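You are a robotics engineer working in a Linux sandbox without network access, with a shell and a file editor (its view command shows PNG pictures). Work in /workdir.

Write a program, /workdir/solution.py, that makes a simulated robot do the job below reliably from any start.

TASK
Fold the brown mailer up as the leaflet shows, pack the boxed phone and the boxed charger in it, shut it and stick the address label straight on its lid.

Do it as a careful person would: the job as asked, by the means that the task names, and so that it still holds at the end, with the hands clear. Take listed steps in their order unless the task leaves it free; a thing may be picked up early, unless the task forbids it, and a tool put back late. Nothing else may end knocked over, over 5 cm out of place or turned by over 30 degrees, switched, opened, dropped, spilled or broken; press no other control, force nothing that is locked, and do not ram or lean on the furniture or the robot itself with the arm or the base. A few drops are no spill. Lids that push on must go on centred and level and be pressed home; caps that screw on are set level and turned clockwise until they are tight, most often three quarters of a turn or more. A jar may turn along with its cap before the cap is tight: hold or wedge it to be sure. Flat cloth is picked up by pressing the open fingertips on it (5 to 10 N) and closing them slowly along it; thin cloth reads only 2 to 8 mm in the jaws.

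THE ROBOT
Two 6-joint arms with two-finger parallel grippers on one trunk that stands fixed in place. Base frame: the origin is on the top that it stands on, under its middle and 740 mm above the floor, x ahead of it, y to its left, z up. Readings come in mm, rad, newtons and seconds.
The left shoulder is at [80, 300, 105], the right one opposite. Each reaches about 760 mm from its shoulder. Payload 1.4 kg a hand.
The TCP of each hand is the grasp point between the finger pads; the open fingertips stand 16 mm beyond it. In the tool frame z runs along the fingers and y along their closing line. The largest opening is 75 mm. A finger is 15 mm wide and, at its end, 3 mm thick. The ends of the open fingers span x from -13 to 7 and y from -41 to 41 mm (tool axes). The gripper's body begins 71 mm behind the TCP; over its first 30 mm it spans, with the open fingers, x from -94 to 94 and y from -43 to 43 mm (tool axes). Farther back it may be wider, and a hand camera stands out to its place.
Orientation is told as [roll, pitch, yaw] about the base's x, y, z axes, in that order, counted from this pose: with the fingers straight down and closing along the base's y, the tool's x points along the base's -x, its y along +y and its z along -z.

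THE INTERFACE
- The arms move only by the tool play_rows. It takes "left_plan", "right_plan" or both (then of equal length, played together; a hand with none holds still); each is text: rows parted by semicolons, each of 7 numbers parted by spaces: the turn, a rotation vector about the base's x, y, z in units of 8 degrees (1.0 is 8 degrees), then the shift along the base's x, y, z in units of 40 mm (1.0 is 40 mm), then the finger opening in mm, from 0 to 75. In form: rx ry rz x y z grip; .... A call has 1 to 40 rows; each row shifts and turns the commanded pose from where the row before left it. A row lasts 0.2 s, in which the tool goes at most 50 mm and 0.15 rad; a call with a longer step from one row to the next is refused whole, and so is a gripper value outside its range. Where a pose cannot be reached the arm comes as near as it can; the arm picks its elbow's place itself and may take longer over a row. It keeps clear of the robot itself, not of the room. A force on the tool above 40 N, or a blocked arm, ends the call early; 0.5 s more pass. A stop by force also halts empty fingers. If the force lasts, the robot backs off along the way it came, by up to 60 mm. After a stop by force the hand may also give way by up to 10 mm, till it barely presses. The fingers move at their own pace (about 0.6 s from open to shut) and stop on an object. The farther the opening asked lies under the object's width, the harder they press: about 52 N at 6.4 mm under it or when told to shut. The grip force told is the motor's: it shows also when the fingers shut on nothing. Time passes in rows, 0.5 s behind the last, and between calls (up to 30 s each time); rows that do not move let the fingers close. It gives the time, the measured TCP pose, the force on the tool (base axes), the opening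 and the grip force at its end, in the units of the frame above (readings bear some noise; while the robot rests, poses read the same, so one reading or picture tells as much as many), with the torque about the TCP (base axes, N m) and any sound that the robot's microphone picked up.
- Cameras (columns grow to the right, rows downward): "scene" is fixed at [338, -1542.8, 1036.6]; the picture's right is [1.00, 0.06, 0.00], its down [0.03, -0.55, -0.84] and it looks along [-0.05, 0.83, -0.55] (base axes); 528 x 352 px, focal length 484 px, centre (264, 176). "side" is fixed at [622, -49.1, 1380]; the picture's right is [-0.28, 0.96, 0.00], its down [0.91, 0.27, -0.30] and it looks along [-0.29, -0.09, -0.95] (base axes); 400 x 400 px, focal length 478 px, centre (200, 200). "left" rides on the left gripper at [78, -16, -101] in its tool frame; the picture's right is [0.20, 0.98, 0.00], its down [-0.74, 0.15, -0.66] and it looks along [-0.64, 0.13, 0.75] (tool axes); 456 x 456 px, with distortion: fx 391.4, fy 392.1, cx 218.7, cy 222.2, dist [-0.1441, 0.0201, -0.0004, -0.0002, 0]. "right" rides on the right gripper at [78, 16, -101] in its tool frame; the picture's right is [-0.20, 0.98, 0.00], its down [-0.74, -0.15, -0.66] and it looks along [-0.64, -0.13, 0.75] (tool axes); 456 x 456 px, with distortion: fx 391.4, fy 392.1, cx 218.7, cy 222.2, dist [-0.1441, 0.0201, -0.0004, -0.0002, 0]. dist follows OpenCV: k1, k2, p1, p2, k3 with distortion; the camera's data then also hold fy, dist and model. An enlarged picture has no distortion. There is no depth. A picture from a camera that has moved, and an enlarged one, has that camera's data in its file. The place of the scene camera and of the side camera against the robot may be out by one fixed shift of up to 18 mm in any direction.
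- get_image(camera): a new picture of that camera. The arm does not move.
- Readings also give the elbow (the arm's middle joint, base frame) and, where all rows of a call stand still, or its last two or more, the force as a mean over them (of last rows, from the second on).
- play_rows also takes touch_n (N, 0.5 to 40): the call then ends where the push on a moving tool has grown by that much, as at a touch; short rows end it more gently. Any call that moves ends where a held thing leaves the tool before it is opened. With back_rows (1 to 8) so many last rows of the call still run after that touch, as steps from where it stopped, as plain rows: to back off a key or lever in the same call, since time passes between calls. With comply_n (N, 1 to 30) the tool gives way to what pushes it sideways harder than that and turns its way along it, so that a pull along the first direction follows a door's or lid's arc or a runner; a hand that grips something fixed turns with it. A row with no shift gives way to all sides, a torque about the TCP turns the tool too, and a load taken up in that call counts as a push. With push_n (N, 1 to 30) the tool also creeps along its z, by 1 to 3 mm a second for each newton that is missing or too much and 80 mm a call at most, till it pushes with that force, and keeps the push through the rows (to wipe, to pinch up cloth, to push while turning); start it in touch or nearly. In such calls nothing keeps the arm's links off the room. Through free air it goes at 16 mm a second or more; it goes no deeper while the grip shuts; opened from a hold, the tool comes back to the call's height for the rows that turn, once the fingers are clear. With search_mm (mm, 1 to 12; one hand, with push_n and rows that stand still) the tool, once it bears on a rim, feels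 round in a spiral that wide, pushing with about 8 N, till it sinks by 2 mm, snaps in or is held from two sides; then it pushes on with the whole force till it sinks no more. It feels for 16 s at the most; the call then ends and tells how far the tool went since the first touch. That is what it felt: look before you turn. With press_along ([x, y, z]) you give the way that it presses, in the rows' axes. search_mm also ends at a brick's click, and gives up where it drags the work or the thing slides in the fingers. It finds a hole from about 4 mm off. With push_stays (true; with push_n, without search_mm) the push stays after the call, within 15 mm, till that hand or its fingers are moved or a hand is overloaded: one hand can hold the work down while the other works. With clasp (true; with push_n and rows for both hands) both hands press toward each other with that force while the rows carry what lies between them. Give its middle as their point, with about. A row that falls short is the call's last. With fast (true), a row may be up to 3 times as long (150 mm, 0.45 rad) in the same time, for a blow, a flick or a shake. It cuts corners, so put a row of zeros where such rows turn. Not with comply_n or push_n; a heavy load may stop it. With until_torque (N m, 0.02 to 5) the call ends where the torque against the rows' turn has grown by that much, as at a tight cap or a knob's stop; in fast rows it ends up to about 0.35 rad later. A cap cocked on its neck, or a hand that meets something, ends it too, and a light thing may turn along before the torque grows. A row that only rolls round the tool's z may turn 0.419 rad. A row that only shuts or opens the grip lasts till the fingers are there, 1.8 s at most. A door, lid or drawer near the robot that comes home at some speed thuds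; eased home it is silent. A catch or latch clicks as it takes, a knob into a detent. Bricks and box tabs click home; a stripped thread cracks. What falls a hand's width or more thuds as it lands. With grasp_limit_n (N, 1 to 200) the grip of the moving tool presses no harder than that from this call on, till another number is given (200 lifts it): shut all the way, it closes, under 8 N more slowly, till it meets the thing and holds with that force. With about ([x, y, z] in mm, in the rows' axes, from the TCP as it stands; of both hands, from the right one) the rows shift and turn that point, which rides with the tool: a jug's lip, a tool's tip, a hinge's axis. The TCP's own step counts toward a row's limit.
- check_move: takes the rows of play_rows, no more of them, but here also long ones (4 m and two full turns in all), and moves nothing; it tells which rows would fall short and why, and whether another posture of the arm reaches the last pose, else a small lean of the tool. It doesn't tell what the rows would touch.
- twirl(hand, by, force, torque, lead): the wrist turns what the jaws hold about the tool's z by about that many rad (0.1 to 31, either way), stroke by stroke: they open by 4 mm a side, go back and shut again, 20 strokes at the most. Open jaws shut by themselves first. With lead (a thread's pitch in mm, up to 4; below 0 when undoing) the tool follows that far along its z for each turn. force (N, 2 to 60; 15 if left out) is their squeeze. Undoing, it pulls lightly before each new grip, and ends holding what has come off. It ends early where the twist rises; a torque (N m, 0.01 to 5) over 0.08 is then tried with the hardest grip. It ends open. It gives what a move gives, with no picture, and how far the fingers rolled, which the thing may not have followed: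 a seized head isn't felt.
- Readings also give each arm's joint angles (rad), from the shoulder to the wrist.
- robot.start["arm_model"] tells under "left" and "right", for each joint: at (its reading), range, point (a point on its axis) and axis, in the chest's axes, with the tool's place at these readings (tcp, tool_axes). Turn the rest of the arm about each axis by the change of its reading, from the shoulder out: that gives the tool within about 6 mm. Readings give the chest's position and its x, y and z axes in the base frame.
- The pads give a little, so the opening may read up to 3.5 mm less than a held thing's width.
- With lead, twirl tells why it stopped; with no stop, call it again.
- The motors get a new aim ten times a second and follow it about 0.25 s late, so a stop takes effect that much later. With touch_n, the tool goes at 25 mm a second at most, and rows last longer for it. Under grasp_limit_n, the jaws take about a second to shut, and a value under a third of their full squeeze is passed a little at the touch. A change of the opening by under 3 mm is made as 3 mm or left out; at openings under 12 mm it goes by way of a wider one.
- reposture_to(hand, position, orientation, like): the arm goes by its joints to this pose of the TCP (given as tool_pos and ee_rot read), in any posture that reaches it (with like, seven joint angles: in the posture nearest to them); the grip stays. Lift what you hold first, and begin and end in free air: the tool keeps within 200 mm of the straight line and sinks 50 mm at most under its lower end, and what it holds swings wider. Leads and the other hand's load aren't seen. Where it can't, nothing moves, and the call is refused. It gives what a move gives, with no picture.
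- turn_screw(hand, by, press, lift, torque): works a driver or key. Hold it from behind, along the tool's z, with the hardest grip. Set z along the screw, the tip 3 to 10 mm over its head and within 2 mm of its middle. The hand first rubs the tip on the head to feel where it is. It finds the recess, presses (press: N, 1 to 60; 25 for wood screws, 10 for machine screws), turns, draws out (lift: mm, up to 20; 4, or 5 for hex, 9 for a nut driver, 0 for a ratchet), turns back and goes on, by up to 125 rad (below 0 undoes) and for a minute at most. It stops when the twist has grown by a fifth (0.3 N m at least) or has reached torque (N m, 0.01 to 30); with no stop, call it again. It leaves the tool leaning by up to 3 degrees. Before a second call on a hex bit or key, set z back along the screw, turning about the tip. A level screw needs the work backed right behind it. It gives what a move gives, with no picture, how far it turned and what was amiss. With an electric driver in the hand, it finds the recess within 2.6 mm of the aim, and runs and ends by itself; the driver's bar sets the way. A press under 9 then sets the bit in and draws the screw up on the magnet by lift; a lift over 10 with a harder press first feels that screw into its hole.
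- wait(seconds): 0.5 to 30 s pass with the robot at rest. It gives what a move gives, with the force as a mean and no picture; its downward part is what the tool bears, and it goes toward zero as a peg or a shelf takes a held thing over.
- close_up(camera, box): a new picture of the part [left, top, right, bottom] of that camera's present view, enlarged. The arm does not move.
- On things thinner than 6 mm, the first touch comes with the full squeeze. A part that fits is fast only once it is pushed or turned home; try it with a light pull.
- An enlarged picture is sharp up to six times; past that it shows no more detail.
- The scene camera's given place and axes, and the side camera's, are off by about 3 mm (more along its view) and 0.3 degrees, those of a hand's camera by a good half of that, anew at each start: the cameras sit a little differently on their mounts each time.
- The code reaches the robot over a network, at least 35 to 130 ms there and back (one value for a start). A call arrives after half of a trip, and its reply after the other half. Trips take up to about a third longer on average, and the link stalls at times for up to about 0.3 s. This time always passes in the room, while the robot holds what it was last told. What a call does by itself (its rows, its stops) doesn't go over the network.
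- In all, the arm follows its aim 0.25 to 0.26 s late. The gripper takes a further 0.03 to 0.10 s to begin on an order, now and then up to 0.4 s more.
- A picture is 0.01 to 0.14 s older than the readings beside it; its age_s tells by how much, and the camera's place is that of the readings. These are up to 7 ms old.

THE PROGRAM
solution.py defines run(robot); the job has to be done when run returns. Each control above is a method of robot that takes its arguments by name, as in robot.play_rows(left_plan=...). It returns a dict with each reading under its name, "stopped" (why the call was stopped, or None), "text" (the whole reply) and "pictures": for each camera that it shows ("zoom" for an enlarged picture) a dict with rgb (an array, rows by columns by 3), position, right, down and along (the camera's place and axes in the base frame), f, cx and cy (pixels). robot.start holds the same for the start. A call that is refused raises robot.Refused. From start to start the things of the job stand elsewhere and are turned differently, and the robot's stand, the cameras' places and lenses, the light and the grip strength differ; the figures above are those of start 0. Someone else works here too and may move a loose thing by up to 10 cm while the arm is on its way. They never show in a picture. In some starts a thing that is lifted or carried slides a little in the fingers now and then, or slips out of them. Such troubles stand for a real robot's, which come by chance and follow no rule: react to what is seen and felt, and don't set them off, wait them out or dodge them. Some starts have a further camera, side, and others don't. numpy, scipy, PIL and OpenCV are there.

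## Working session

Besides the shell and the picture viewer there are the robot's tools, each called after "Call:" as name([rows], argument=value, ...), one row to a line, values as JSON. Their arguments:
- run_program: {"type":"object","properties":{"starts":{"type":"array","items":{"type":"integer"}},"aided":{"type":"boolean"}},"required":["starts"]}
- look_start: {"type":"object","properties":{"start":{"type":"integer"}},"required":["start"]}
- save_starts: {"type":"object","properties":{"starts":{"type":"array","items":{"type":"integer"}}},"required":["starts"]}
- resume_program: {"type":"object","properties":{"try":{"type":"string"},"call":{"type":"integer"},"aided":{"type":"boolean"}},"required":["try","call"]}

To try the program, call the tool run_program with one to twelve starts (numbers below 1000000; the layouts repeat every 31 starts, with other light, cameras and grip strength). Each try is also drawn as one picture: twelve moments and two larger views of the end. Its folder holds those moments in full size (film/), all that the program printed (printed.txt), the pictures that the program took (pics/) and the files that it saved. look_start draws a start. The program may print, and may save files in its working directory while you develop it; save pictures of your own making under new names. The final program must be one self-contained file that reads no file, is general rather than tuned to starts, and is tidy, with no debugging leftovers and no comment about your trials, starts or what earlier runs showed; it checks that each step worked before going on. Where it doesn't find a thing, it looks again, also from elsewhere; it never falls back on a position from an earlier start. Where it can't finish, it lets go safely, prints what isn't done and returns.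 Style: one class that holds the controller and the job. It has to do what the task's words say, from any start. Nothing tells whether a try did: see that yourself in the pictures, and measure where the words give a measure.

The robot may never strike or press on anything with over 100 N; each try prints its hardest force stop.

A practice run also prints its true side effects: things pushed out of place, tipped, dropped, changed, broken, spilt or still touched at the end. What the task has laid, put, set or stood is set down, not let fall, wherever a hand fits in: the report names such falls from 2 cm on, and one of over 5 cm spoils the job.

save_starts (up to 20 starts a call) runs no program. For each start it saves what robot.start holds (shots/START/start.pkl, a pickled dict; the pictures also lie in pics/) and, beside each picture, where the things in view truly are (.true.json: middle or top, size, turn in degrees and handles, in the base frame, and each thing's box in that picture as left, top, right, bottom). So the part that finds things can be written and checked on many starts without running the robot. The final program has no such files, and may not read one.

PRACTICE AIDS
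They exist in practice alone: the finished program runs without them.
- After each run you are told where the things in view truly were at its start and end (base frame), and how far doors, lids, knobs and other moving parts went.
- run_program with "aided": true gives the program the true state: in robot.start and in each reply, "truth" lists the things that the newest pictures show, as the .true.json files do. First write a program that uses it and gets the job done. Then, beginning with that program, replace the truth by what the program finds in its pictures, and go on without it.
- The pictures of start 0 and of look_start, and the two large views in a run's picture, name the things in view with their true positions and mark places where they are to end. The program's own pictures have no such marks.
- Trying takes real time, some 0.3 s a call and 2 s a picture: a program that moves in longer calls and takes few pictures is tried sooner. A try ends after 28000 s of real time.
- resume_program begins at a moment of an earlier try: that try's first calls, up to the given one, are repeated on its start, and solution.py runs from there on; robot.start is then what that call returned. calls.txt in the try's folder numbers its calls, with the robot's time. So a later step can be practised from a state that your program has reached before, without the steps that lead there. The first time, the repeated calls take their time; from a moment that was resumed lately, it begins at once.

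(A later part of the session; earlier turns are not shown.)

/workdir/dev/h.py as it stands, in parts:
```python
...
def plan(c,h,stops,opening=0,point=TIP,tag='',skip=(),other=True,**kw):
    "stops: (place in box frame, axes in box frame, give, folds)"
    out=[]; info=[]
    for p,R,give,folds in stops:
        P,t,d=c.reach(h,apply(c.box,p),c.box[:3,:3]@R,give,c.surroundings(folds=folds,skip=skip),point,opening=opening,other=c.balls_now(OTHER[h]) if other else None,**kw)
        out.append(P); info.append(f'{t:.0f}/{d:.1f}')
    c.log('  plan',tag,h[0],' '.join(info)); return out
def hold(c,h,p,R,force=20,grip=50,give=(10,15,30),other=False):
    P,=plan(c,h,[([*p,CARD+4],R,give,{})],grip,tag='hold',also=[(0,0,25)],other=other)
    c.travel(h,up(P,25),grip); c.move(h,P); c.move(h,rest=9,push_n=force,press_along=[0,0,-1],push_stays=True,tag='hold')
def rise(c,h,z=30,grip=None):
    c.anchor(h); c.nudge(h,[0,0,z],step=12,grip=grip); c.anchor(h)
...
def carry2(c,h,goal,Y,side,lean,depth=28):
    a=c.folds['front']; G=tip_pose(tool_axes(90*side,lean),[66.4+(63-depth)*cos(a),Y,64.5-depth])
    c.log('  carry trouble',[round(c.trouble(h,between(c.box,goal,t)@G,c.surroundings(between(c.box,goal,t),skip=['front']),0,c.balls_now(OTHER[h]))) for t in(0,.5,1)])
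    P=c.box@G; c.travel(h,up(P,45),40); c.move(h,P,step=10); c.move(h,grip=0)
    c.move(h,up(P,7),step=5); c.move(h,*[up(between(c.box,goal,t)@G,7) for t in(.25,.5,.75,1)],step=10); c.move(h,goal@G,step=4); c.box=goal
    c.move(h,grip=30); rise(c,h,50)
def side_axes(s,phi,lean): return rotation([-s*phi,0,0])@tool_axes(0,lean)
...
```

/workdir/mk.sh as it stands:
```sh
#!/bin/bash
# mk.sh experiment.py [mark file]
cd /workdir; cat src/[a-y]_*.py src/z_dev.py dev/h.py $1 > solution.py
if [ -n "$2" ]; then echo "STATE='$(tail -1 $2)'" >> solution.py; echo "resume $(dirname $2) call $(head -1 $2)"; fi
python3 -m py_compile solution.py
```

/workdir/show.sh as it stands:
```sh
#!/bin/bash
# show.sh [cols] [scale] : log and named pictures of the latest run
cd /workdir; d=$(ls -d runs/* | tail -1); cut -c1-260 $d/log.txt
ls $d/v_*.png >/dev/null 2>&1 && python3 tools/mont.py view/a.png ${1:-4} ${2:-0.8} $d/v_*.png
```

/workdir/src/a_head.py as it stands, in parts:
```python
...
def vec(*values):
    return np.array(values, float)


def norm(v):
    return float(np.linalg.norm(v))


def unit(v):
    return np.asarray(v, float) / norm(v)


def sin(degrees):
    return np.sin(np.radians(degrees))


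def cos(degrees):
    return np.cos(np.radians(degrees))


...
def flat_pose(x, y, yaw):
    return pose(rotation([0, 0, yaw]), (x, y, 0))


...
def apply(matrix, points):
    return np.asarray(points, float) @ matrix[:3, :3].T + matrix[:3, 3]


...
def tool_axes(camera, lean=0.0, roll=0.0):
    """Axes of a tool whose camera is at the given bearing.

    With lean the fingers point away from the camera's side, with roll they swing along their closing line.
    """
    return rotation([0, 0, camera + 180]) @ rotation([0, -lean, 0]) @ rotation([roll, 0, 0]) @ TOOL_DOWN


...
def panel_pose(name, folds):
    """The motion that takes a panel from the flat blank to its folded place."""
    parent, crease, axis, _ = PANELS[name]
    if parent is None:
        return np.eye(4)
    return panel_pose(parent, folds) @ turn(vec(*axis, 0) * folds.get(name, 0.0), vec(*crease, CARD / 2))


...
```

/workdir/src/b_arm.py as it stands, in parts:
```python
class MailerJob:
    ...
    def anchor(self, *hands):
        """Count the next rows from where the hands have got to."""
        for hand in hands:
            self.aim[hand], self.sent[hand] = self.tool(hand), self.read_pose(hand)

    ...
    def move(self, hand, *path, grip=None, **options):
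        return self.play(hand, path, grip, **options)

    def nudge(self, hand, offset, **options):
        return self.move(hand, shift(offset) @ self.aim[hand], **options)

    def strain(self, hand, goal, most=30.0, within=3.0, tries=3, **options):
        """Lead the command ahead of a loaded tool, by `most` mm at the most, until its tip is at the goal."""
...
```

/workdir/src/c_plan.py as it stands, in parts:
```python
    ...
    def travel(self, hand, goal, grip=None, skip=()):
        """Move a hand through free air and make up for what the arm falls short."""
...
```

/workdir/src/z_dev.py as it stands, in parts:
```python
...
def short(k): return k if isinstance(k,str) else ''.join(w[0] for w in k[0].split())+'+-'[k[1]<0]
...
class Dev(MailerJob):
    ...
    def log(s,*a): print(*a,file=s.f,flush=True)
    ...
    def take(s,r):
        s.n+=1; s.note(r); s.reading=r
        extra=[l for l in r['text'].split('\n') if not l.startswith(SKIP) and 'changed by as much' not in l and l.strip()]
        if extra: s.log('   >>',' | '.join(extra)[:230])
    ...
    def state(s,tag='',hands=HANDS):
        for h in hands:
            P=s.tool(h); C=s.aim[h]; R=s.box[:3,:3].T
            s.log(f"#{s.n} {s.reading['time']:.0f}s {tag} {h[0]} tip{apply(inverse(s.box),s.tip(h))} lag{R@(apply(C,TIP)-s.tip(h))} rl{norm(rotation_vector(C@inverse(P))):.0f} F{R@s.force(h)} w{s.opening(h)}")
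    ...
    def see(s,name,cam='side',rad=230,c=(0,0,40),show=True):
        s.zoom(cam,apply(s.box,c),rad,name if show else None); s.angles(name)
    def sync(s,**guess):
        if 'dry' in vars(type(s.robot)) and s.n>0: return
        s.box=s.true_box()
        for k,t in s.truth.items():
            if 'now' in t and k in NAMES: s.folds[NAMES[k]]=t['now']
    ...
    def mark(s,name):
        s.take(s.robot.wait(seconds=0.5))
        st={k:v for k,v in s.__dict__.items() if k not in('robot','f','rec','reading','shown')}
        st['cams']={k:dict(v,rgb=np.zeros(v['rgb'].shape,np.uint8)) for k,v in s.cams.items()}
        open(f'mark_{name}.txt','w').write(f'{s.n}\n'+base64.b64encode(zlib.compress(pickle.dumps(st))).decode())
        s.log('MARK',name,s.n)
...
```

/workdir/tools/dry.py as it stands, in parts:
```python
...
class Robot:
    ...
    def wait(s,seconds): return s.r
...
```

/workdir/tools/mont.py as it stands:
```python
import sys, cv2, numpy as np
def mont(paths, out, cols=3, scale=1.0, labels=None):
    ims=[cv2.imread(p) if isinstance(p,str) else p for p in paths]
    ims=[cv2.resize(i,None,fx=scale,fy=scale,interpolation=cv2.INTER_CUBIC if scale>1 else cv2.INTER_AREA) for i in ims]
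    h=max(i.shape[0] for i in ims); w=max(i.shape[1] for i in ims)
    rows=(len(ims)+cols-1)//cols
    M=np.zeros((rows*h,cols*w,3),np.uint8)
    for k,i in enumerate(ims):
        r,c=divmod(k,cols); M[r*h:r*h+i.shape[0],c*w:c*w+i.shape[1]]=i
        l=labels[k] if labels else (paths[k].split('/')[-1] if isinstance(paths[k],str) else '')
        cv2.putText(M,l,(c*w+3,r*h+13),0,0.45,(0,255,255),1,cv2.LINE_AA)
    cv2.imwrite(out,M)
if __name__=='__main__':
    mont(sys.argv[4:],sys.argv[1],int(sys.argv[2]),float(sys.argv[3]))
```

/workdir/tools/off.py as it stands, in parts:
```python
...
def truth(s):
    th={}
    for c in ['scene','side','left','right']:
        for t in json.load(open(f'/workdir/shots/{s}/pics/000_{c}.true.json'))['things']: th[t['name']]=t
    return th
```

View /workdir/view/a.png

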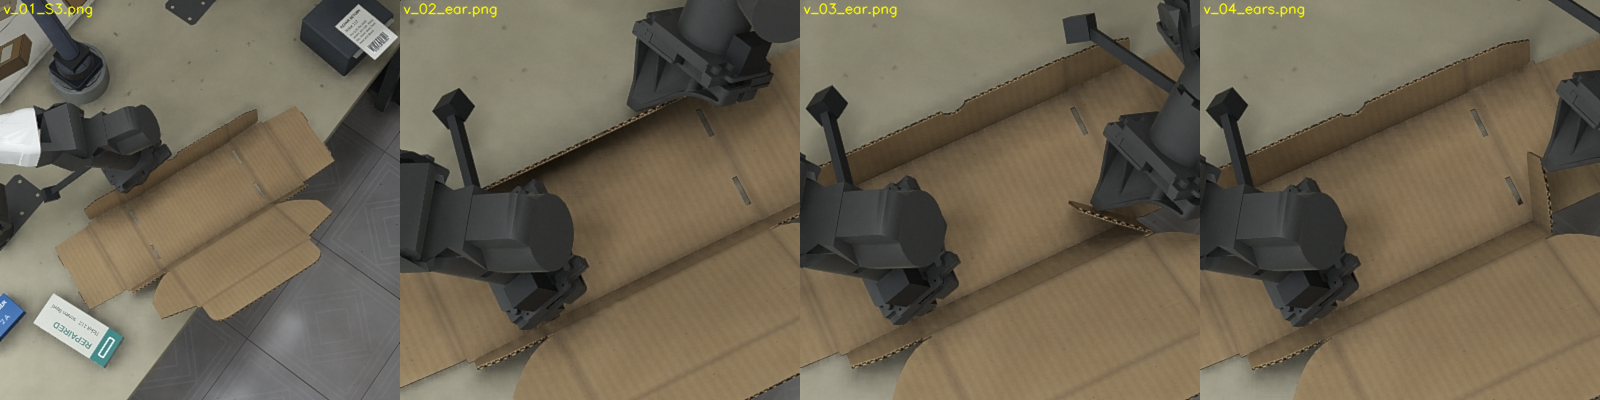

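```bash
cd /workdir && cat >> dev/h.py <<'E'
def ear(c,h,s,f,last=150,lean=20,show=True,secs=0):
    n=('front ear' if f>0 else 'back ear',s); g=(10,15,20)
    at=lambda e,r=50,hh=16,off=4:apply(panel_pose(n,{**c.folds,n:e}),[f*(66.4+hh),s*(104.8+r),-off])
    R=lambda e:side_axes(s,np.interp(e,[60,130],[52,25]),lean)
    W=plan(c,h,[(at(0,60,60,30),R(0),g,{}),(at(0,off=28),R(0),g,{})]+[(at(e,hh=np.interp(e,[60,130],[16,24])),R(e),g,{n:e}) for e in np.linspace(0,last,7)]+[(at(last-70,50,75),R(130),g,{n:85})],skip=[n],tag=short(n))
    c.travel(h,W[0],0); c.move(h,*W[1:9],step=8,tag='ear'); c.strain(h,W[8],most=15,within=2); c.state('ear',[h]); c.see('ear',rad=170,show=show)
    if secs: c.take(c.robot.wait(seconds=secs))
    c.move(h,W[7],W[6],W[9],step=10); c.see('ear off',rad=170,show=False); c.sync()
def side(c,h,s,X=-20,lean=22,lead=20):
    g=(0,12,0); sk=[(n,s) for n in('outer','rim','inner','front ear','back ear')]
    R=lambda phi:side_axes(s,phi,lean)
    arc=lambda a,r=105:[X,s*(108.2+r*cos(a)-14*sin(a)),1.5+r*sin(a)]
    W=plan(c,h,[([X,s*265,25],R(54),g,{}),([X,s*260,-14],R(54),g,{}),([X,s*216,-14],R(54),g,{})]+[(arc(a),R(54),g,{}) for a in(10,30,50,70,85)],skip=sk,tag='side')
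    c.travel(h,W[0],0); c.move(h,*W[1:],step=8,tag='raised'); c.see('raised',rad=170)
    # upper tip, lower tip
    for U,L,ld in(((76,90),(116,48),10),((64,72),(110,42),lead),((68,52),(110,36),lead),((80,38),(110,31),lead),((92,31),(110,30),lead*.7)):
        d=np.subtract(L,U); w=norm(d); phi=np.degrees(np.arctan2(-d[1],d[0]))
        P,=plan(c,h,[([X,s*(L[0]-ld),L[1]],R(phi),g,{})],w,point=(-3,-s*w/2,16),skip=sk,tag=f'phi {phi:.0f} w {w:.0f}')
        if not c.move(h,P,grip=[w],step=5,tag='roll'): return
        c.see(f'roll{U[1]}',rad=150)
    P,=plan(c,h,[([X,s*104,30],R(0),g,{})],10,skip=sk)
    c.move(h,P,grip=0,step=5,rest=3,tag='squeeze'); c.see('squeeze',rad=150)
    c.move(h,grip=30); rise(c,h,60); c.see('off',rad=170)
E
cat > dev/x6.py <<'E'
def exp(c):
    c.sync(); rise(c,'right',40); hold(c,'right',(0,45),side_axes(1,25,10),22,0)
    ear(c,'left',-1,1); c.mark('ears')
    if c.folds['front ear',-1]>60: side(c,'left',-1)
E
./mk.sh dev/x6.py runs/026_start13/mark_ears.txt && time python3 tools/dry.py 13
```

```text
resume runs/026_start13 call 151
  plan hold r 0/0.0
  plan fe- l 0/0.0 0/0.0 0/0.0 0/0.0 0/0.0 0/0.0 0/0.0 0/0.0 0/0.0 0/0.0

real	0m0.664s
user	0m0.740s
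sys	0m0.058s
```

Call:
resume_program(try="runs/026_start13", call=151, aided=true)

```text
start 13: the program ran to its end; ended at 335 s after 30 calls; force stops 0; side effects: post box is still touched; picture: runs/027_start13/film.png
truly, at the start (base frame, mm): brown mailer middle [262.0, 17.0, 2.0], turned 92.0 degrees; boxed phone middle [286.0, -343.0, 9.0], turned -174.0 degrees; brown mailer inside top [258.0, 16.0, 3.0], turned 92.0 degrees; boxed charger middle [173.0, -410.0, 10.0], turned 87.0 degrees; address label middle [367.0, 341.0, 75.0], turned 83.0 degrees; label feeder middle [330.0, 346.0, 38.0], turned 83.0 degrees; brown mailer right front ear middle [354.0, 155.0, 2.0], turned to -0.0 degrees (shut 90.0, open 0.0); brown mailer right inner wall middle [254.0, 226.0, 2.0], turned to 0.0 degrees (shut 90.0, open 0.0); brown mailer left inner wall middle [270.0, -193.0, 2.0], turned to 0.0 degrees (shut 90.0, open 0.0); brown mailer right wall top middle [255.0, 191.0, 2.0], turned to 0.0 degrees (shut 90.0, open 0.0); brown mailer left front ear middle [364.0, -115.0, 2.0], turned to -0.0 degrees (shut 90.0, open 0.0); brown mailer left wall top middle [268.0, -158.0, 2.0], turned to 0.0 degrees (shut 90.0, open 0.0); brown mailer right outer wall middle [257.0, 156.0, 2.0], turned to 0.0 degrees (shut 90.0, open 0.0); brown mailer left outer wall middle [267.0, -123.0, 2.0], turned to 0.0 degrees (shut 90.0, open 0.0); brown mailer front wall middle [360.0, 20.0, 2.0], turned to 0.0 degrees (shut 90.0, open 0.0); brown mailer right back ear middle [160.0, 148.0, 2.0], turned to 0.0 degrees (shut 90.0, open 0.0)
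truly, at the end (base frame, mm): brown mailer middle [336.0, -32.0, 2.0], turned -118.0 degrees; boxed phone middle [286.0, -343.0, 9.0], turned -174.0 degrees; brown mailer inside top [340.0, -34.0, 3.0], turned -118.0 degrees; boxed charger middle [173.0, -410.0, 10.0], turned 87.0 degrees; address label middle [353.0, 326.0, 75.0], turned 73.0 degrees; brown mailer left back ear middle [439.0, 42.0, 42.0], turned to 73.1 degrees (shut 90.0, open 0.0); brown mailer left front ear middle [346.0, 86.0, 39.0], turned to 82.7 degrees (shut 90.0, open 0.0); brown mailer front wall middle [270.0, 4.0, 31.0], turned to 73.0 degrees (shut 90.0, open 0.0); brown mailer right outer wall middle [270.0, -155.0, 2.0], turned to 0.0 degrees (shut 90.0, open 0.0); brown mailer back wall middle [408.0, -70.0, 29.0], turned to 61.8 degrees (shut 90.0, open 0.0); brown mailer left outer wall middle [403.0, 91.0, 2.0], turned to 0.0 degrees (shut 90.0, open 0.0); brown mailer right front ear middle [204.0, -114.0, 30.0], turned to -3.9 degrees (shut 90.0, open 0.0); brown mailer right back ear middle [344.0, -189.0, 28.0], turned to -0.9 degrees (shut 90.0, open 0.0); brown mailer right wall top middle [253.0, -186.0, 2.0], turned to -0.0 degrees (shut 90.0, open 0.0); brown mailer left wall top middle [419.0, 122.0, 2.0], turned to -0.1 degrees (shut 90.0, open 0.0); brown mailer left lid wing middle [524.0, 4.0, 98.0], turned to 1.0 degrees (shut 90.0, open 0.0)
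truly, parts that move: brown mailer right front ear turns from 90 (shut) to 0 (open) degrees: -0 at the start, -3.9 to -0 on the way, -3.9 at the end; brown mailer right inner wall turns from 90 (shut) to 0 (open) degrees: 0 at the start, 0 to 0 on the way, -0 at the end; brown mailer left inner wall turns from 90 (shut) to 0 (open) degrees: 0 at the start, 0 to 0.1 on the way, 0.1 at the end; brown mailer right wall top turns from 90 (shut) to 0 (open) degrees: 0 at the start, 0 to 0 on the way, -0 at the end; brown mailer left front ear turns from 90 (shut) to 0 (open) degrees: -0 at the start, -3.9 to 158.1 on the way, 82.7 at the end; brown mailer left wall top turns from 90 (shut) to 0 (open) degrees: 0 at the start, -0.1 to 1 on the way, -0.1 at the end; brown mailer right outer wall turns from 90 (shut) to 0 (open) degrees: 0 at the start, 0 to 0.8 on the way, 0 at the end; brown mailer left outer wall turns from 90 (shut) to 0 (open) degrees: 0 at the start, -0.1 to 0.4 on the way, 0 at the end
```

```bash
cd /workdir && ./show.sh 4 1
```

```text
  plan hold r 0/0.0
#155 298s hold r tip[-0.6 31.9 -0.6] lag[ 0.6 13.1  7.6] rl4 F[-0.2  7.2 18.7] w0.0
  plan fe- l 0/0.0 0/0.0 0/0.0 0/0.0 0/0.0 0/0.0 0/0.0 0/0.0 0/0.0 0/0.0
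#157 306s ear l tip[ 34.8 -65.3  28.4] lag[4.7 1.  0.3] rl1 F[ 3.4  0.4 -0.4] w0.0
#158 307s ear l tip[ 40.1 -64.3  29.3] lag[ 4.2  1.1 -0.3] rl1 F[-3.2 -0.9  0. ] w0.0
  T#159 ear [335. -34.   2.] 152 0 back=63 front=75 be-=73 fe-=158 w-=1? lid=-24? fe+=-4 flap=-1?
  T#161 ear off [335. -34.   2.] 152 0 back=63 front=73 be-=73 fe-=83 w-=1? lid=-24? fe+=-4 flap=-1?
MARK ears 162
  plan side l 0/0.1 0/0.4 0/0.1 0/0.0 0/0.0 0/0.0 0/0.0 0/0.0
#165 323s raised l tip[ -17.6 -103.   106. ] lag[-2.4 -0.4  0.1] rl1 F[-4.4 -2.4 -0.8] w0.0
  T#166 raised [336. -33.   2.] 152 0 back=63 front=73 be-=73 fe-=83 lid=-24? fe+=-4 flap=-1?
  plan phi 46 w 58 l 0/0.0
#167 326s roll l tip[-18.2 -84.5  69.3] lag[-1.8 -1.5 -0.3] rl1 F[-3.9 -2.4 -0.6] w57.7
  T#168 roll90 [336. -33.   2.] 152 0 back=63 front=73 be-=73 fe-=83 lid=-24? fe+=-4 flap=-1?
  plan phi 33 w 55 l 0/0.0
#169 327s roll l tip[-17.8 -64.5  56.2] lag[-2.2 -2.5  0.8] rl1 F[-2.  -0.7 -0.6] w54.6
  T#170 roll72 [336. -32.   2.] 152 0 back=62 front=73 be-=73 fe-=83 lid=-24? fe+=-4 flap=-1?
  plan phi 21 w 45 l 0/0.0
#171 329s roll l tip[-19.5 -66.5  45.5] lag[-0.5 -2.5 -1.5] rl1 F[ 4.5 -0.6 -1.3] w44.6
  T#172 roll52 [336. -32.   2.] 152 0 back=62 front=73 be-=73 fe-=83 lid=-24? fe+=-4 flap=-1?
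  plan phi 13 w 31 l 0/0.0
#173 330s roll l tip[-18.8 -72.9  35.4] lag[-1.2 -2.1 -0.9] rl1 F[ 3.9 -0.2 -1.9] w30.6
  T#174 roll38 [336. -32.   2.] 152 0 back=62 front=73 be-=73 fe-=83 lid=-24? fe+=-4 flap=-1?
  plan phi 3 w 18 l 0/0.0
#175 331s roll l tip[-19.5 -84.9  31.1] lag[-0.5 -2.1 -0.6] rl1 F[ 3.1 -1.4 -0.5] w17.6
  T#176 roll31 [336. -32.   2.] 152 0 back=62 front=73 be-=73 fe-=83 lid=-24? fe+=-4 flap=-1?
  plan  l 0/0.0
#177 333s squeeze l tip[ -19.1 -101.1   29.9] lag[-0.9 -2.9  0.1] rl1 F[-2.3  0.9  0. ] w0.0
  T#178 squeeze [336. -32.   2.] 152 0 back=62 front=73 be-=73 fe-=83 lid=-24? fe+=-4 flap=-1?
  T#181 off [336. -32.   2.] 152 0 back=62 front=73 be-=73 fe-=83 lid=-24? fe+=-4 flap=-1?
```

View /workdir/view/a.png

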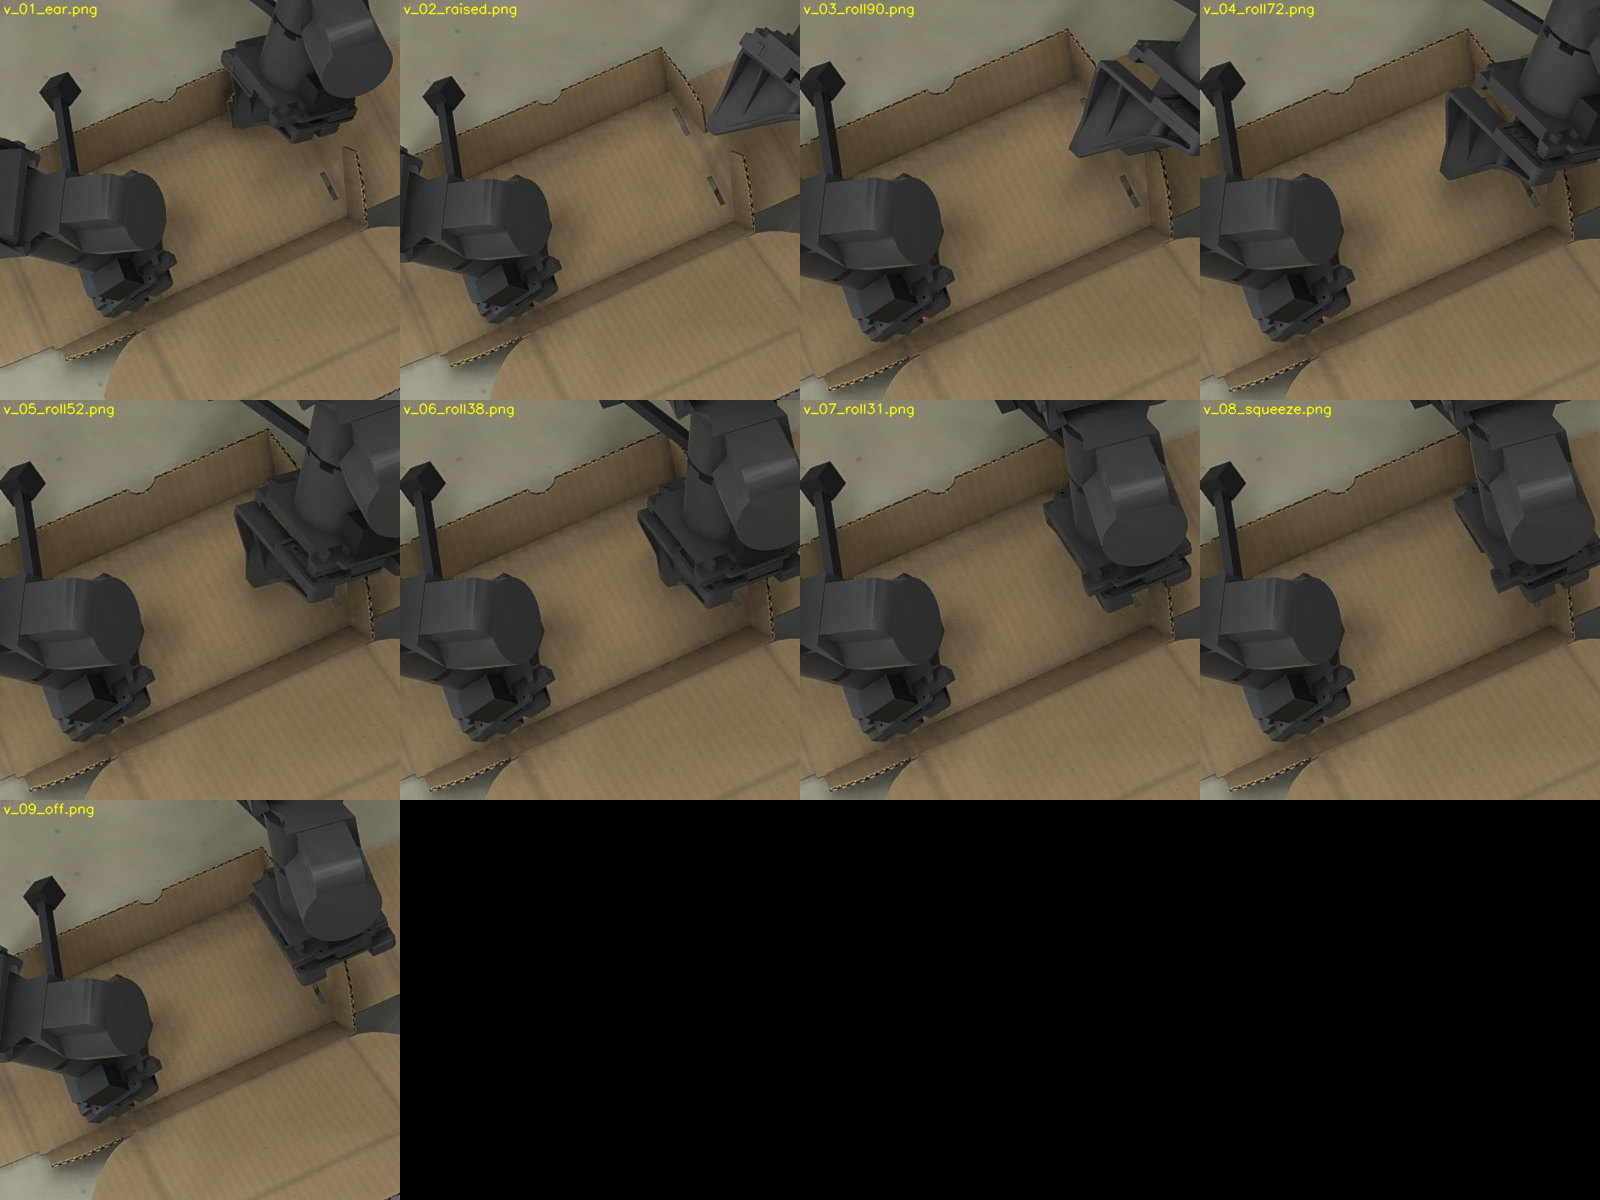

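```bash
cd /workdir && python3 - <<'E'
s=open('dev/h.py').read()
s=s.replace("c.travel(h,W[0],0); c.move(h,*W[1:],step=8,tag='raised'); c.see('raised',rad=170)","c.travel(h,W[0],0); c.move(h,*W[1:3],step=8,tag='hook'); c.see('hook',c=(0,s*200,0),rad=200); c.move(h,*W[3:],step=8,tag='raised'); c.see('raised',rad=170)\n    if c.truth[('left' if s<0 else 'right')+' outer wall']['now']<40: return")
s+='''
def things(c):
    for n,m in(('feeder','label feeder'),('phone','boxed phone'),('charger','boxed charger'),('label','address label')):
        if m in c.truth: t=c.truth[m]; c.things[n]=(flat_pose(*t['centre'][:2],t['yaw']),np.array([*t['size'][:2],78 if n=='label' else t['size'][2]]))
'''
open('dev/h.py','w').write(s)
E
cat > dev/x6.py <<'E'
def exp(c):
    things(c); c.log(c.things['label'],c.truth['label feeder']['centre']); side(c,'left',-1,X=-35,lean=15)
E
./mk.sh dev/x6.py runs/027_start13/mark_ears.txt && time python3 tools/dry.py 13
```

```text
resume runs/027_start13 call 162
(array([[  0.1,  -1. ,   0. , 367. ],
       [  1. ,   0.1,   0. , 341. ],
       [  0. ,   0. ,   1. ,   0. ],
       [  0. ,   0. ,   0. ,   1. ]]), array([60., 90., 78.])) [330.0, 346.0, 38.0]
  plan side l 8/0.1 25/0.0 0/0.0 0/0.0 0/0.0 0/0.0 0/0.0 0/0.0

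real	0m0.604s
user	0m0.722s
sys	0m0.041s
```

```bash
cd /workdir && cat > dev/x6.py <<'E'
def exp(c):
    things(c); rise(c,'right',70); carry2(c,'right',flat_pose(322,-120,155),40,1,15); c.see('moved',show=False); c.sync()
    hold(c,'right',(0,45),side_axes(1,15,10),22,0); c.see('held',show=False); c.sync(); c.mark('ears')
    side(c,'left',-1,X=-25,lean=20)
E
./mk.sh dev/x6.py runs/027_start13/mark_ears.txt && time python3 tools/dry.py 13
```

```text
resume runs/027_start13 call 162
  carry trouble [0, 0, 0]
  plan hold r 0/0.0
  plan side l 0/0.0 0/0.0 0/0.0 0/0.0 0/0.0 0/0.0 0/0.0 0/0.0

real	0m0.622s
user	0m0.786s
sys	0m0.024s
```

Call:
resume_program(try="runs/027_start13", call=162, aided=true)

```text
start 13: the program ran to its end; ended at 354 s after 29 calls; force stops 0; side effects: post box is still touched; post box left side is still touched; post box left inner is still touched; picture: runs/028_start13/film.png
truly, at the start (base frame, mm): brown mailer middle [262.0, 17.0, 2.0], turned 92.0 degrees; boxed phone middle [286.0, -343.0, 9.0], turned -174.0 degrees; brown mailer inside top [258.0, 16.0, 3.0], turned 92.0 degrees; boxed charger middle [173.0, -410.0, 10.0], turned 87.0 degrees; address label middle [367.0, 341.0, 75.0], turned 83.0 degrees; label feeder middle [330.0, 346.0, 38.0], turned 83.0 degrees; brown mailer right front ear middle [354.0, 155.0, 2.0], turned to -0.0 degrees (shut 90.0, open 0.0); brown mailer right inner wall middle [254.0, 226.0, 2.0], turned to 0.0 degrees (shut 90.0, open 0.0); brown mailer left inner wall middle [270.0, -193.0, 2.0], turned to 0.0 degrees (shut 90.0, open 0.0); brown mailer right wall top middle [255.0, 191.0, 2.0], turned to 0.0 degrees (shut 90.0, open 0.0); brown mailer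 left front ear middle [364.0, -115.0, 2.0], turned to -0.0 degrees (shut 90.0, open 0.0); brown mailer left wall top middle [268.0, -158.0, 2.0], turned to 0.0 degrees (shut 90.0, open 0.0); brown mailer right outer wall middle [257.0, 156.0, 2.0], turned to 0.0 degrees (shut 90.0, open 0.0); brown mailer left outer wall middle [267.0, -123.0, 2.0], turned to 0.0 degrees (shut 90.0, open 0.0); brown mailer front wall middle [360.0, 20.0, 2.0], turned to 0.0 degrees (shut 90.0, open 0.0); brown mailer right back ear middle [160.0, 148.0, 2.0], turned to 0.0 degrees (shut 90.0, open 0.0)
truly, at the end (base frame, mm): brown mailer middle [312.0, -116.0, 2.0], turned -115.0 degrees; boxed phone middle [294.0, -377.0, 9.0], turned -156.0 degrees; brown mailer inside top [316.0, -118.0, 3.0], turned -115.0 degrees; boxed charger middle [173.0, -410.0, 10.0], turned 87.0 degrees; address label middle [367.0, 341.0, 75.0], turned 83.0 degrees; brown mailer left wall top middle [344.0, -49.0, 54.0], turned to 101.8 degrees (shut 90.0, open 0.0); brown mailer left outer wall middle [351.0, -32.0, 29.0], turned to 119.7 degrees (shut 90.0, open 0.0); brown mailer left inner wall middle [334.0, -70.0, 29.0], turned to 6.7 degrees (shut 90.0, open 0.0); brown mailer left back ear middle [418.0, -82.0, 28.0], turned to 167.4 degrees (shut 90.0, open 0.0); brown mailer right outer wall middle [253.0, -243.0, 2.0], turned to 0.3 degrees (shut 90.0, open 0.0); brown mailer front wall middle [233.0, -79.0, 25.0], turned to 48.8 degrees (shut 90.0, open 0.0); brown mailer back wall middle [392.0, -153.0, 25.0], turned to 48.0 degrees (shut 90.0, open 0.0); brown mailer left front ear middle [270.0, -13.0, 29.0], turned to 167.5 degrees (shut 90.0, open 0.0); brown mailer right front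 ear middle [175.0, -201.0, 23.0], turned to -3.8 degrees (shut 90.0, open 0.0); brown mailer right back ear middle [334.0, -275.0, 24.0], turned to -0.9 degrees (shut 90.0, open 0.0); brown mailer right wall top middle [238.0, -274.0, 2.0], turned to -0.0 degrees (shut 90.0, open 0.0)
truly, parts that move: brown mailer right front ear turns from 90 (shut) to 0 (open) degrees: -0 at the start, -3.9 to -0 on the way, -3.8 at the end; brown mailer right inner wall turns from 90 (shut) to 0 (open) degrees: 0 at the start, 0 to 0 on the way, -0 at the end; brown mailer left inner wall turns from 90 (shut) to 0 (open) degrees: 0 at the start, 0 to 28.6 on the way, 6.7 at the end; brown mailer right wall top turns from 90 (shut) to 0 (open) degrees: 0 at the start, 0 to 0 on the way, -0 at the end; brown mailer left front ear turns from 90 (shut) to 0 (open) degrees: -0 at the start, -0.3 to 167.5 on the way, 167.5 at the end; brown mailer left wall top turns from 90 (shut) to 0 (open) degrees: 0 at the start, 0 to 101.9 on the way, 101.8 at the end; brown mailer right outer wall turns from 90 (shut) to 0 (open) degrees: 0 at the start, 0 to 0.4 on the way, 0.3 at the end; brown mailer left outer wall turns from 90 (shut) to 0 (open) degrees: 0 at the start, 0 to 119.7 on the way, 119.7 at the end
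```

```bash
cd /workdir && ./show.sh 5 0.8
```

```text
  carry trouble [0, 0, 0]
  T#172 moved [ 312. -116.    2.] 155 0 back=64 front=84 be-=73 fe-=83 w-=1? lid=-24? fe+=-4 flap=-1?
  plan hold r 0/0.0
#175 334s hold r tip[ 2.6 45.7  0.6] lag[-2.6 -0.7  6.4] rl1 F[ 0.9  6.  21.4] w0.0
  T#176 held [ 312. -116.    2.] 155 0 back=64 front=84 be-=73 fe-=83 w-=1? lid=-24? fe+=-4 flap=-1?
MARK ears 177
  plan side l 0/0.0 0/0.0 0/0.0 0/0.0 0/0.0 0/0.0 0/0.0 0/0.0
#179 340s hook l tip[ -25.8 -227.4  -20. ] lag[ 0.8 11.4  6. ] rl2 F[-2.4 -8.4 -0.4] w0.0
  T#180 hook [ 312. -116.    2.] 155 0 back=64 front=84 be-=73 fe-=83 w-=1? lid=-24? fe+=-4 flap=-1?
#181 346s raised l tip[ -25.3 -106.4  105.4] lag[0.3 3.  0.7] rl1 F[-3.3 -2.3  0.9] w0.0
  T#182 raised [ 312. -116.    2.] 155 0 back=64 front=82 be-=89 fe-=89 i-=6 w-=1? o-=89 r-=6 lid=-24? fe+=-4 flap=-1?
  plan phi 46 w 58 l 0/0.0
#183 348s roll l tip[-27.3 -87.   77. ] lag[ 2.3  1.  -8. ] rl2 F[ 0.4 -6.2  6.6] w58.1
  T#184 roll90 [ 312. -116.    2.] 155 0 back=64 front=82 be-=103 fe-=136 i-=22 o-=95 r-=23 lid=-24? fe+=-4 flap=-1?
  plan phi 33 w 55 l 0/0.0
#185 350s roll l tip[-28.5 -72.1  62.9] lag[ 3.5  5.1 -5.9] rl1 F[ 6.3 -6.9  7.1] w55.3
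  T#186 roll72 [ 312. -116.    2.] 155 0 back=61 front=66 be-=142 fe-=151 i-=27 o-=108 r-=28 lid=-24? fe+=-4 flap=-1?
  plan phi 21 w 45 l 0/0.0
#187 351s roll l tip[-28.8 -72.   53.2] lag[ 3.8  3.  -9.2] rl2 F[ 2.8 -5.  10.3] w45.8
  T#188 roll52 [ 312. -116.    2.] 155 0 back=59 front=60 be-=150 fe-=153 i-=28 o-=111 r-=43 lid=-24? fe+=-4 flap=-1?
  plan phi 13 w 31 l 0/0.0
#189 352s roll l tip[-29.2 -75.8  45.6] lag[  4.2   0.8 -11.1] rl2 F[ 5.  -4.5 11.3] w31.4
  T#190 roll38 [ 312. -116.    2.] 155 0 back=54 front=54 be-=155 fe-=156 i-=29 o-=116 r-=65 lid=-24? fe+=-4 flap=-1?
  plan phi 3 w 18 l 0/0.0
   >> stopped in row 3 (left hand): the held thing left the tool; the commanded pose is now the measured one
#191 354s roll l tip[-31.9 -78.6  48.2] lag[0. 0. 0.] rl0 F[ 2.5 -0.1  5.8] w15.0
```

View /workdir/view/a.png

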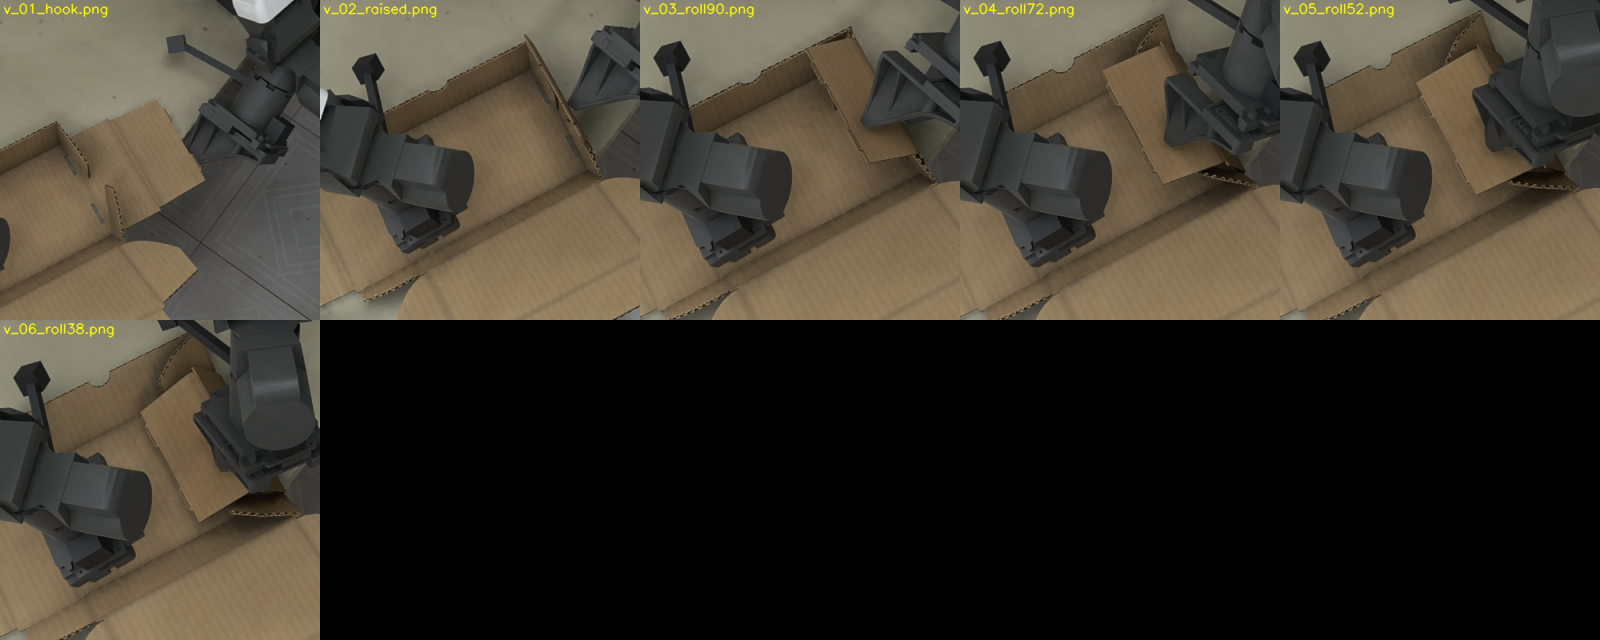

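```bash
cd /workdir && cat > dev/x4.py <<'E'
def crease(c,h,f,Y,forces):
    n='front' if f>0 else 'back'; g=(10,10,10); H=lambda r:tool_axes(90,0,-f*r)
    arc=lambda a,r:vec(f*(66.4+r*cos(a)),Y,r*sin(a))
    W=plan(c,h,[([f*125,Y,30],H(56),g,{})]+[(arc(a,44)-[f*8*sin(a),0,0],H(56),g,{}) for a in(65,85,100,115)]+[(arc(a,48)+3*vec(f*sin(a),0,-cos(a))-[f*10,0,0],H(45),g,{}) for a in(130,140)],skip=[n,'lid','flap',('wing',1),('wing',-1),(n+' ear',1),(n+' ear',-1)])
    c.travel(h,W[0],0); c.move(h,*W[1:],step=10,tag='in'); c.see('in',show=False)
    for F in forces:
        c.move(h,rest=15,push_n=F,press_along=list(c.box[:3,:3]@unit([-f*0.45,0,-0.9])),push_stays=True,tag=f'F{F}'); c.see('press',show=F==forces[-1],rad=170)
    c.take(c.robot.wait(seconds=8)); c.see('held',show=False)
    c.anchor(h); c.move(h,*W[-3::-1],step=10); c.see('off',show=False)
def exp(c):
    c.box=flat_pose(328,101,100); c.folds.update(back=76,lid=-25); things(c)
    hold(c,'left',(30,10),tool_axes(90,10,-12),20,0)
    crease(c,'right',-1,-40,(8,14,20))
    c.nudge('right',c.box[:3,0]*-60); rise(c,'left',60); c.see('end',show=False); c.sync(); c.mark('back')
    carry2(c,'right',flat_pose(318,-100,155),60,1,28); c.see('S3',rad=330); c.sync(); c.mark('S3')
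E
./mk.sh dev/x4.py runs/024_start13/mark_back.txt && python3 tools/dry.py 13
```

```text
resume runs/024_start13 call 120
  plan hold l 0/0.0
  plan  r 0/0.0 0/0.0 0/0.0 0/0.0 0/0.0 0/0.0 0/0.0
  carry trouble [271, 0, 0]
   !! no route right
```

Call:
resume_program(try="runs/024_start13", call=120, aided=true)

```text
start 13: the program ran to its end; ended at 287 s after 31 calls; force stops 0; side effects: none; picture: runs/029_start13/film.png
truly, at the start (base frame, mm): brown mailer middle [262.0, 17.0, 2.0], turned 92.0 degrees; boxed phone middle [286.0, -343.0, 9.0], turned -174.0 degrees; brown mailer inside top [258.0, 16.0, 3.0], turned 92.0 degrees; boxed charger middle [173.0, -410.0, 10.0], turned 87.0 degrees; address label middle [367.0, 341.0, 75.0], turned 83.0 degrees; label feeder middle [330.0, 346.0, 38.0], turned 83.0 degrees; brown mailer right front ear middle [354.0, 155.0, 2.0], turned to -0.0 degrees (shut 90.0, open 0.0); brown mailer right inner wall middle [254.0, 226.0, 2.0], turned to 0.0 degrees (shut 90.0, open 0.0); brown mailer left inner wall middle [270.0, -193.0, 2.0], turned to 0.0 degrees (shut 90.0, open 0.0); brown mailer right wall top middle [255.0, 191.0, 2.0], turned to 0.0 degrees (shut 90.0, open 0.0); brown mailer left front ear middle [364.0, -115.0, 2.0], turned to -0.0 degrees (shut 90.0, open 0.0); brown mailer left wall top middle [268.0, -158.0, 2.0], turned to 0.0 degrees (shut 90.0, open 0.0); brown mailer right outer wall middle [257.0, 156.0, 2.0], turned to 0.0 degrees (shut 90.0, open 0.0); brown mailer left outer wall middle [267.0, -123.0, 2.0], turned to 0.0 degrees (shut 90.0, open 0.0); brown mailer front wall middle [360.0, 20.0, 2.0], turned to 0.0 degrees (shut 90.0, open 0.0);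 brown mailer right back ear middle [160.0, 148.0, 2.0], turned to 0.0 degrees (shut 90.0, open 0.0)
truly, at the end (base frame, mm): brown mailer middle [354.0, 104.0, 2.0], turned 177.0 degrees; boxed phone middle [286.0, -343.0, 9.0], turned -174.0 degrees; brown mailer inside top [353.0, 100.0, 3.0], turned 177.0 degrees; boxed charger middle [173.0, -410.0, 10.0], turned 87.0 degrees; address label middle [367.0, 341.0, 75.0], turned 83.0 degrees; brown mailer right front ear middle [223.0, 186.0, 30.0], turned to -4.4 degrees (shut 90.0, open 0.0); brown mailer front wall middle [357.0, 177.0, 32.0], turned to 76.8 degrees (shut 90.0, open 0.0); brown mailer right outer wall middle [214.0, 111.0, 2.0], turned to 0.1 degrees (shut 90.0, open 0.0); brown mailer right wall top middle [179.0, 113.0, 2.0], turned to -0.0 degrees (shut 90.0, open 0.0); brown mailer back wall middle [350.0, 34.0, 33.0], turned to 84.2 degrees (shut 90.0, open 0.0); brown mailer right inner wall middle [145.0, 114.0, 2.0], turned to -0.0 degrees (shut 90.0, open 0.0); brown mailer right back ear middle [222.0, 22.0, 30.0], turned to -40.0 degrees (shut 90.0, open 0.0); brown mailer lid middle [348.0, -14.0, 111.0], turned to -38.7 degrees (shut 90.0, open 0.0); brown mailer right lid wing middle [227.0, -9.0, 112.0], turned to 0.1 degrees (shut 90.0, open 0.0); brown mailer left front ear middle [492.0, 172.0, 31.0], turned to -3.9 degrees (shut 90.0, open 0.0); brown mailer left outer wall middle [494.0, 97.0, 1.0], turned to -0.6 degrees (shut 90.0, open 0.0)
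truly, parts that move: brown mailer right front ear turns from 90 (shut) to 0 (open) degrees: -0 at the start, -4.4 to -0 on the way, -4.4 at the end; brown mailer right inner wall turns from 90 (shut) to 0 (open) degrees: 0 at the start, 0 to 0 on the way, -0 at the end; brown mailer left inner wall turns from 90 (shut) to 0 (open) degrees: 0 at the start, 0 to 0 on the way, 0 at the end; brown mailer right wall top turns from 90 (shut) to 0 (open) degrees: 0 at the start, 0 to 0 on the way, -0 at the end; brown mailer left front ear turns from 90 (shut) to 0 (open) degrees: -0 at the start, -3.9 to -0 on the way, -3.9 at the end; brown mailer left wall top turns from 90 (shut) to 0 (open) degrees: 0 at the start, 0 to 0 on the way, -0 at the end; brown mailer right outer wall turns from 90 (shut) to 0 (open) degrees: 0 at the start, 0 to 0.3 on the way, 0.1 at the end; brown mailer left outer wall turns from 90 (shut) to 0 (open) degrees: 0 at the start, -0.6 to 0 on the way, -0.6 at the end
```

```bash
cd /workdir && ./show.sh 5 0.8
```

```text
  plan hold l 0/0.0
#123 236s hold l tip[28.8 11.2  3.1] lag[ 1.2 -1.2  3.9] rl0 F[ 4.1  0.6 19.7] w0.0
  plan  r 0/0.0 0/0.0 0/0.0 0/0.0 0/0.0 0/0.0 0/0.0
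#125 241s in r tip[-29.7 -38.2  32.6] lag[ 8.2 -1.8  0.6] rl1 F[-10.5   5.8   4.3] w0.0
  T#126 in [328. 101.   1.] 100 0 back=135 front=83 be-=-1 fe-=-4? w-=1 lid=-42 be+=-1 fe+=-4 flap=-1?
#127 245s F8 r tip[-27.8 -37.8  31.1] lag[ 6.2 -2.2  2. ] rl1 F[-9.3  1.7  6.8] w0.0
  T#128 press [328. 101.   1.] 100 0 back=137 front=83 be-=-4 fe-=-4? w-=1 lid=-45 be+=-4 fe+=-4 flap=-1?
#129 248s F14 r tip[-23.6 -37.5  26.8] lag[ 2.1 -2.5  6.3] rl1 F[-12.    0.3  10.8] w0.0
  T#130 press [328. 102.   1.] 100 0 back=143 front=83 be-=-17 fe-=-4? w-=1 lid=-52 be+=-17 fe+=-4 flap=-1?
#131 252s F20 r tip[-19.2 -37.2  21.2] lag[-2.4 -2.8 11.9] rl2 F[-15.7   0.1  15. ] w0.0
  T#132 press [328. 102.   1.] 100 0 back=150 front=83 be-=-39 fe-=-4? w-=1 lid=-61 be+=-39 fe+=-4 flap=-1?
  T#134 held [328. 103.   1.] 101 0 back=159 front=83 be-=-69 fe-=-4 w-=1 lid=-72 be+=-73 fe+=-4 flap=-1?
  T#136 off [328. 103.   1.] 100 0 back=87 front=83 be-=-38 fe-=-4 w-=1 lid=-39 be+=-40 fe+=-4 flap=-1
  T#139 end [328. 103.   2.] 100 0 back=87 front=83 be-=-38 fe-=-4 w-=1 lid=-39 be+=-40 fe+=-4 flap=-1
MARK back 140
  carry trouble [305, 0, 0]
   >> right hand out of reach, approached as far as the arm can: row 2 (row 2: the arm would meet the other arm; short by 4.0 mm and 0.017 rad)
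   !! limit -0.3 right [ 6. 54. 31. 84. 22.  2.]
   >> right hand out of reach, approached as far as the arm can: row 2 (row 2: the arm would meet the other arm; short by 3.0 mm and 0.0 rad)
   >> right hand out of reach, approached as far as the arm can: row 1 (row 1: the arm would meet the other arm; short by 9.0 mm and 0.035 rad)
   >> right hand out of reach, approached as far as the arm can: row 1 (row 1: the arm would meet the other arm; short by 4.0 mm and 0.017 rad)
   >> right hand out of reach, approached as far as the arm can: row 1 (row 1: the arm would meet the other arm; short by 10.0 mm and 0.0 rad)
  T#150 S3 [354. 104.   2.] 87 0 back=84 front=77 be-=-38? fe-=-4 w-=1? lid=-39 be+=-40 fe+=-4 flap=-1?
MARK S3 151
```

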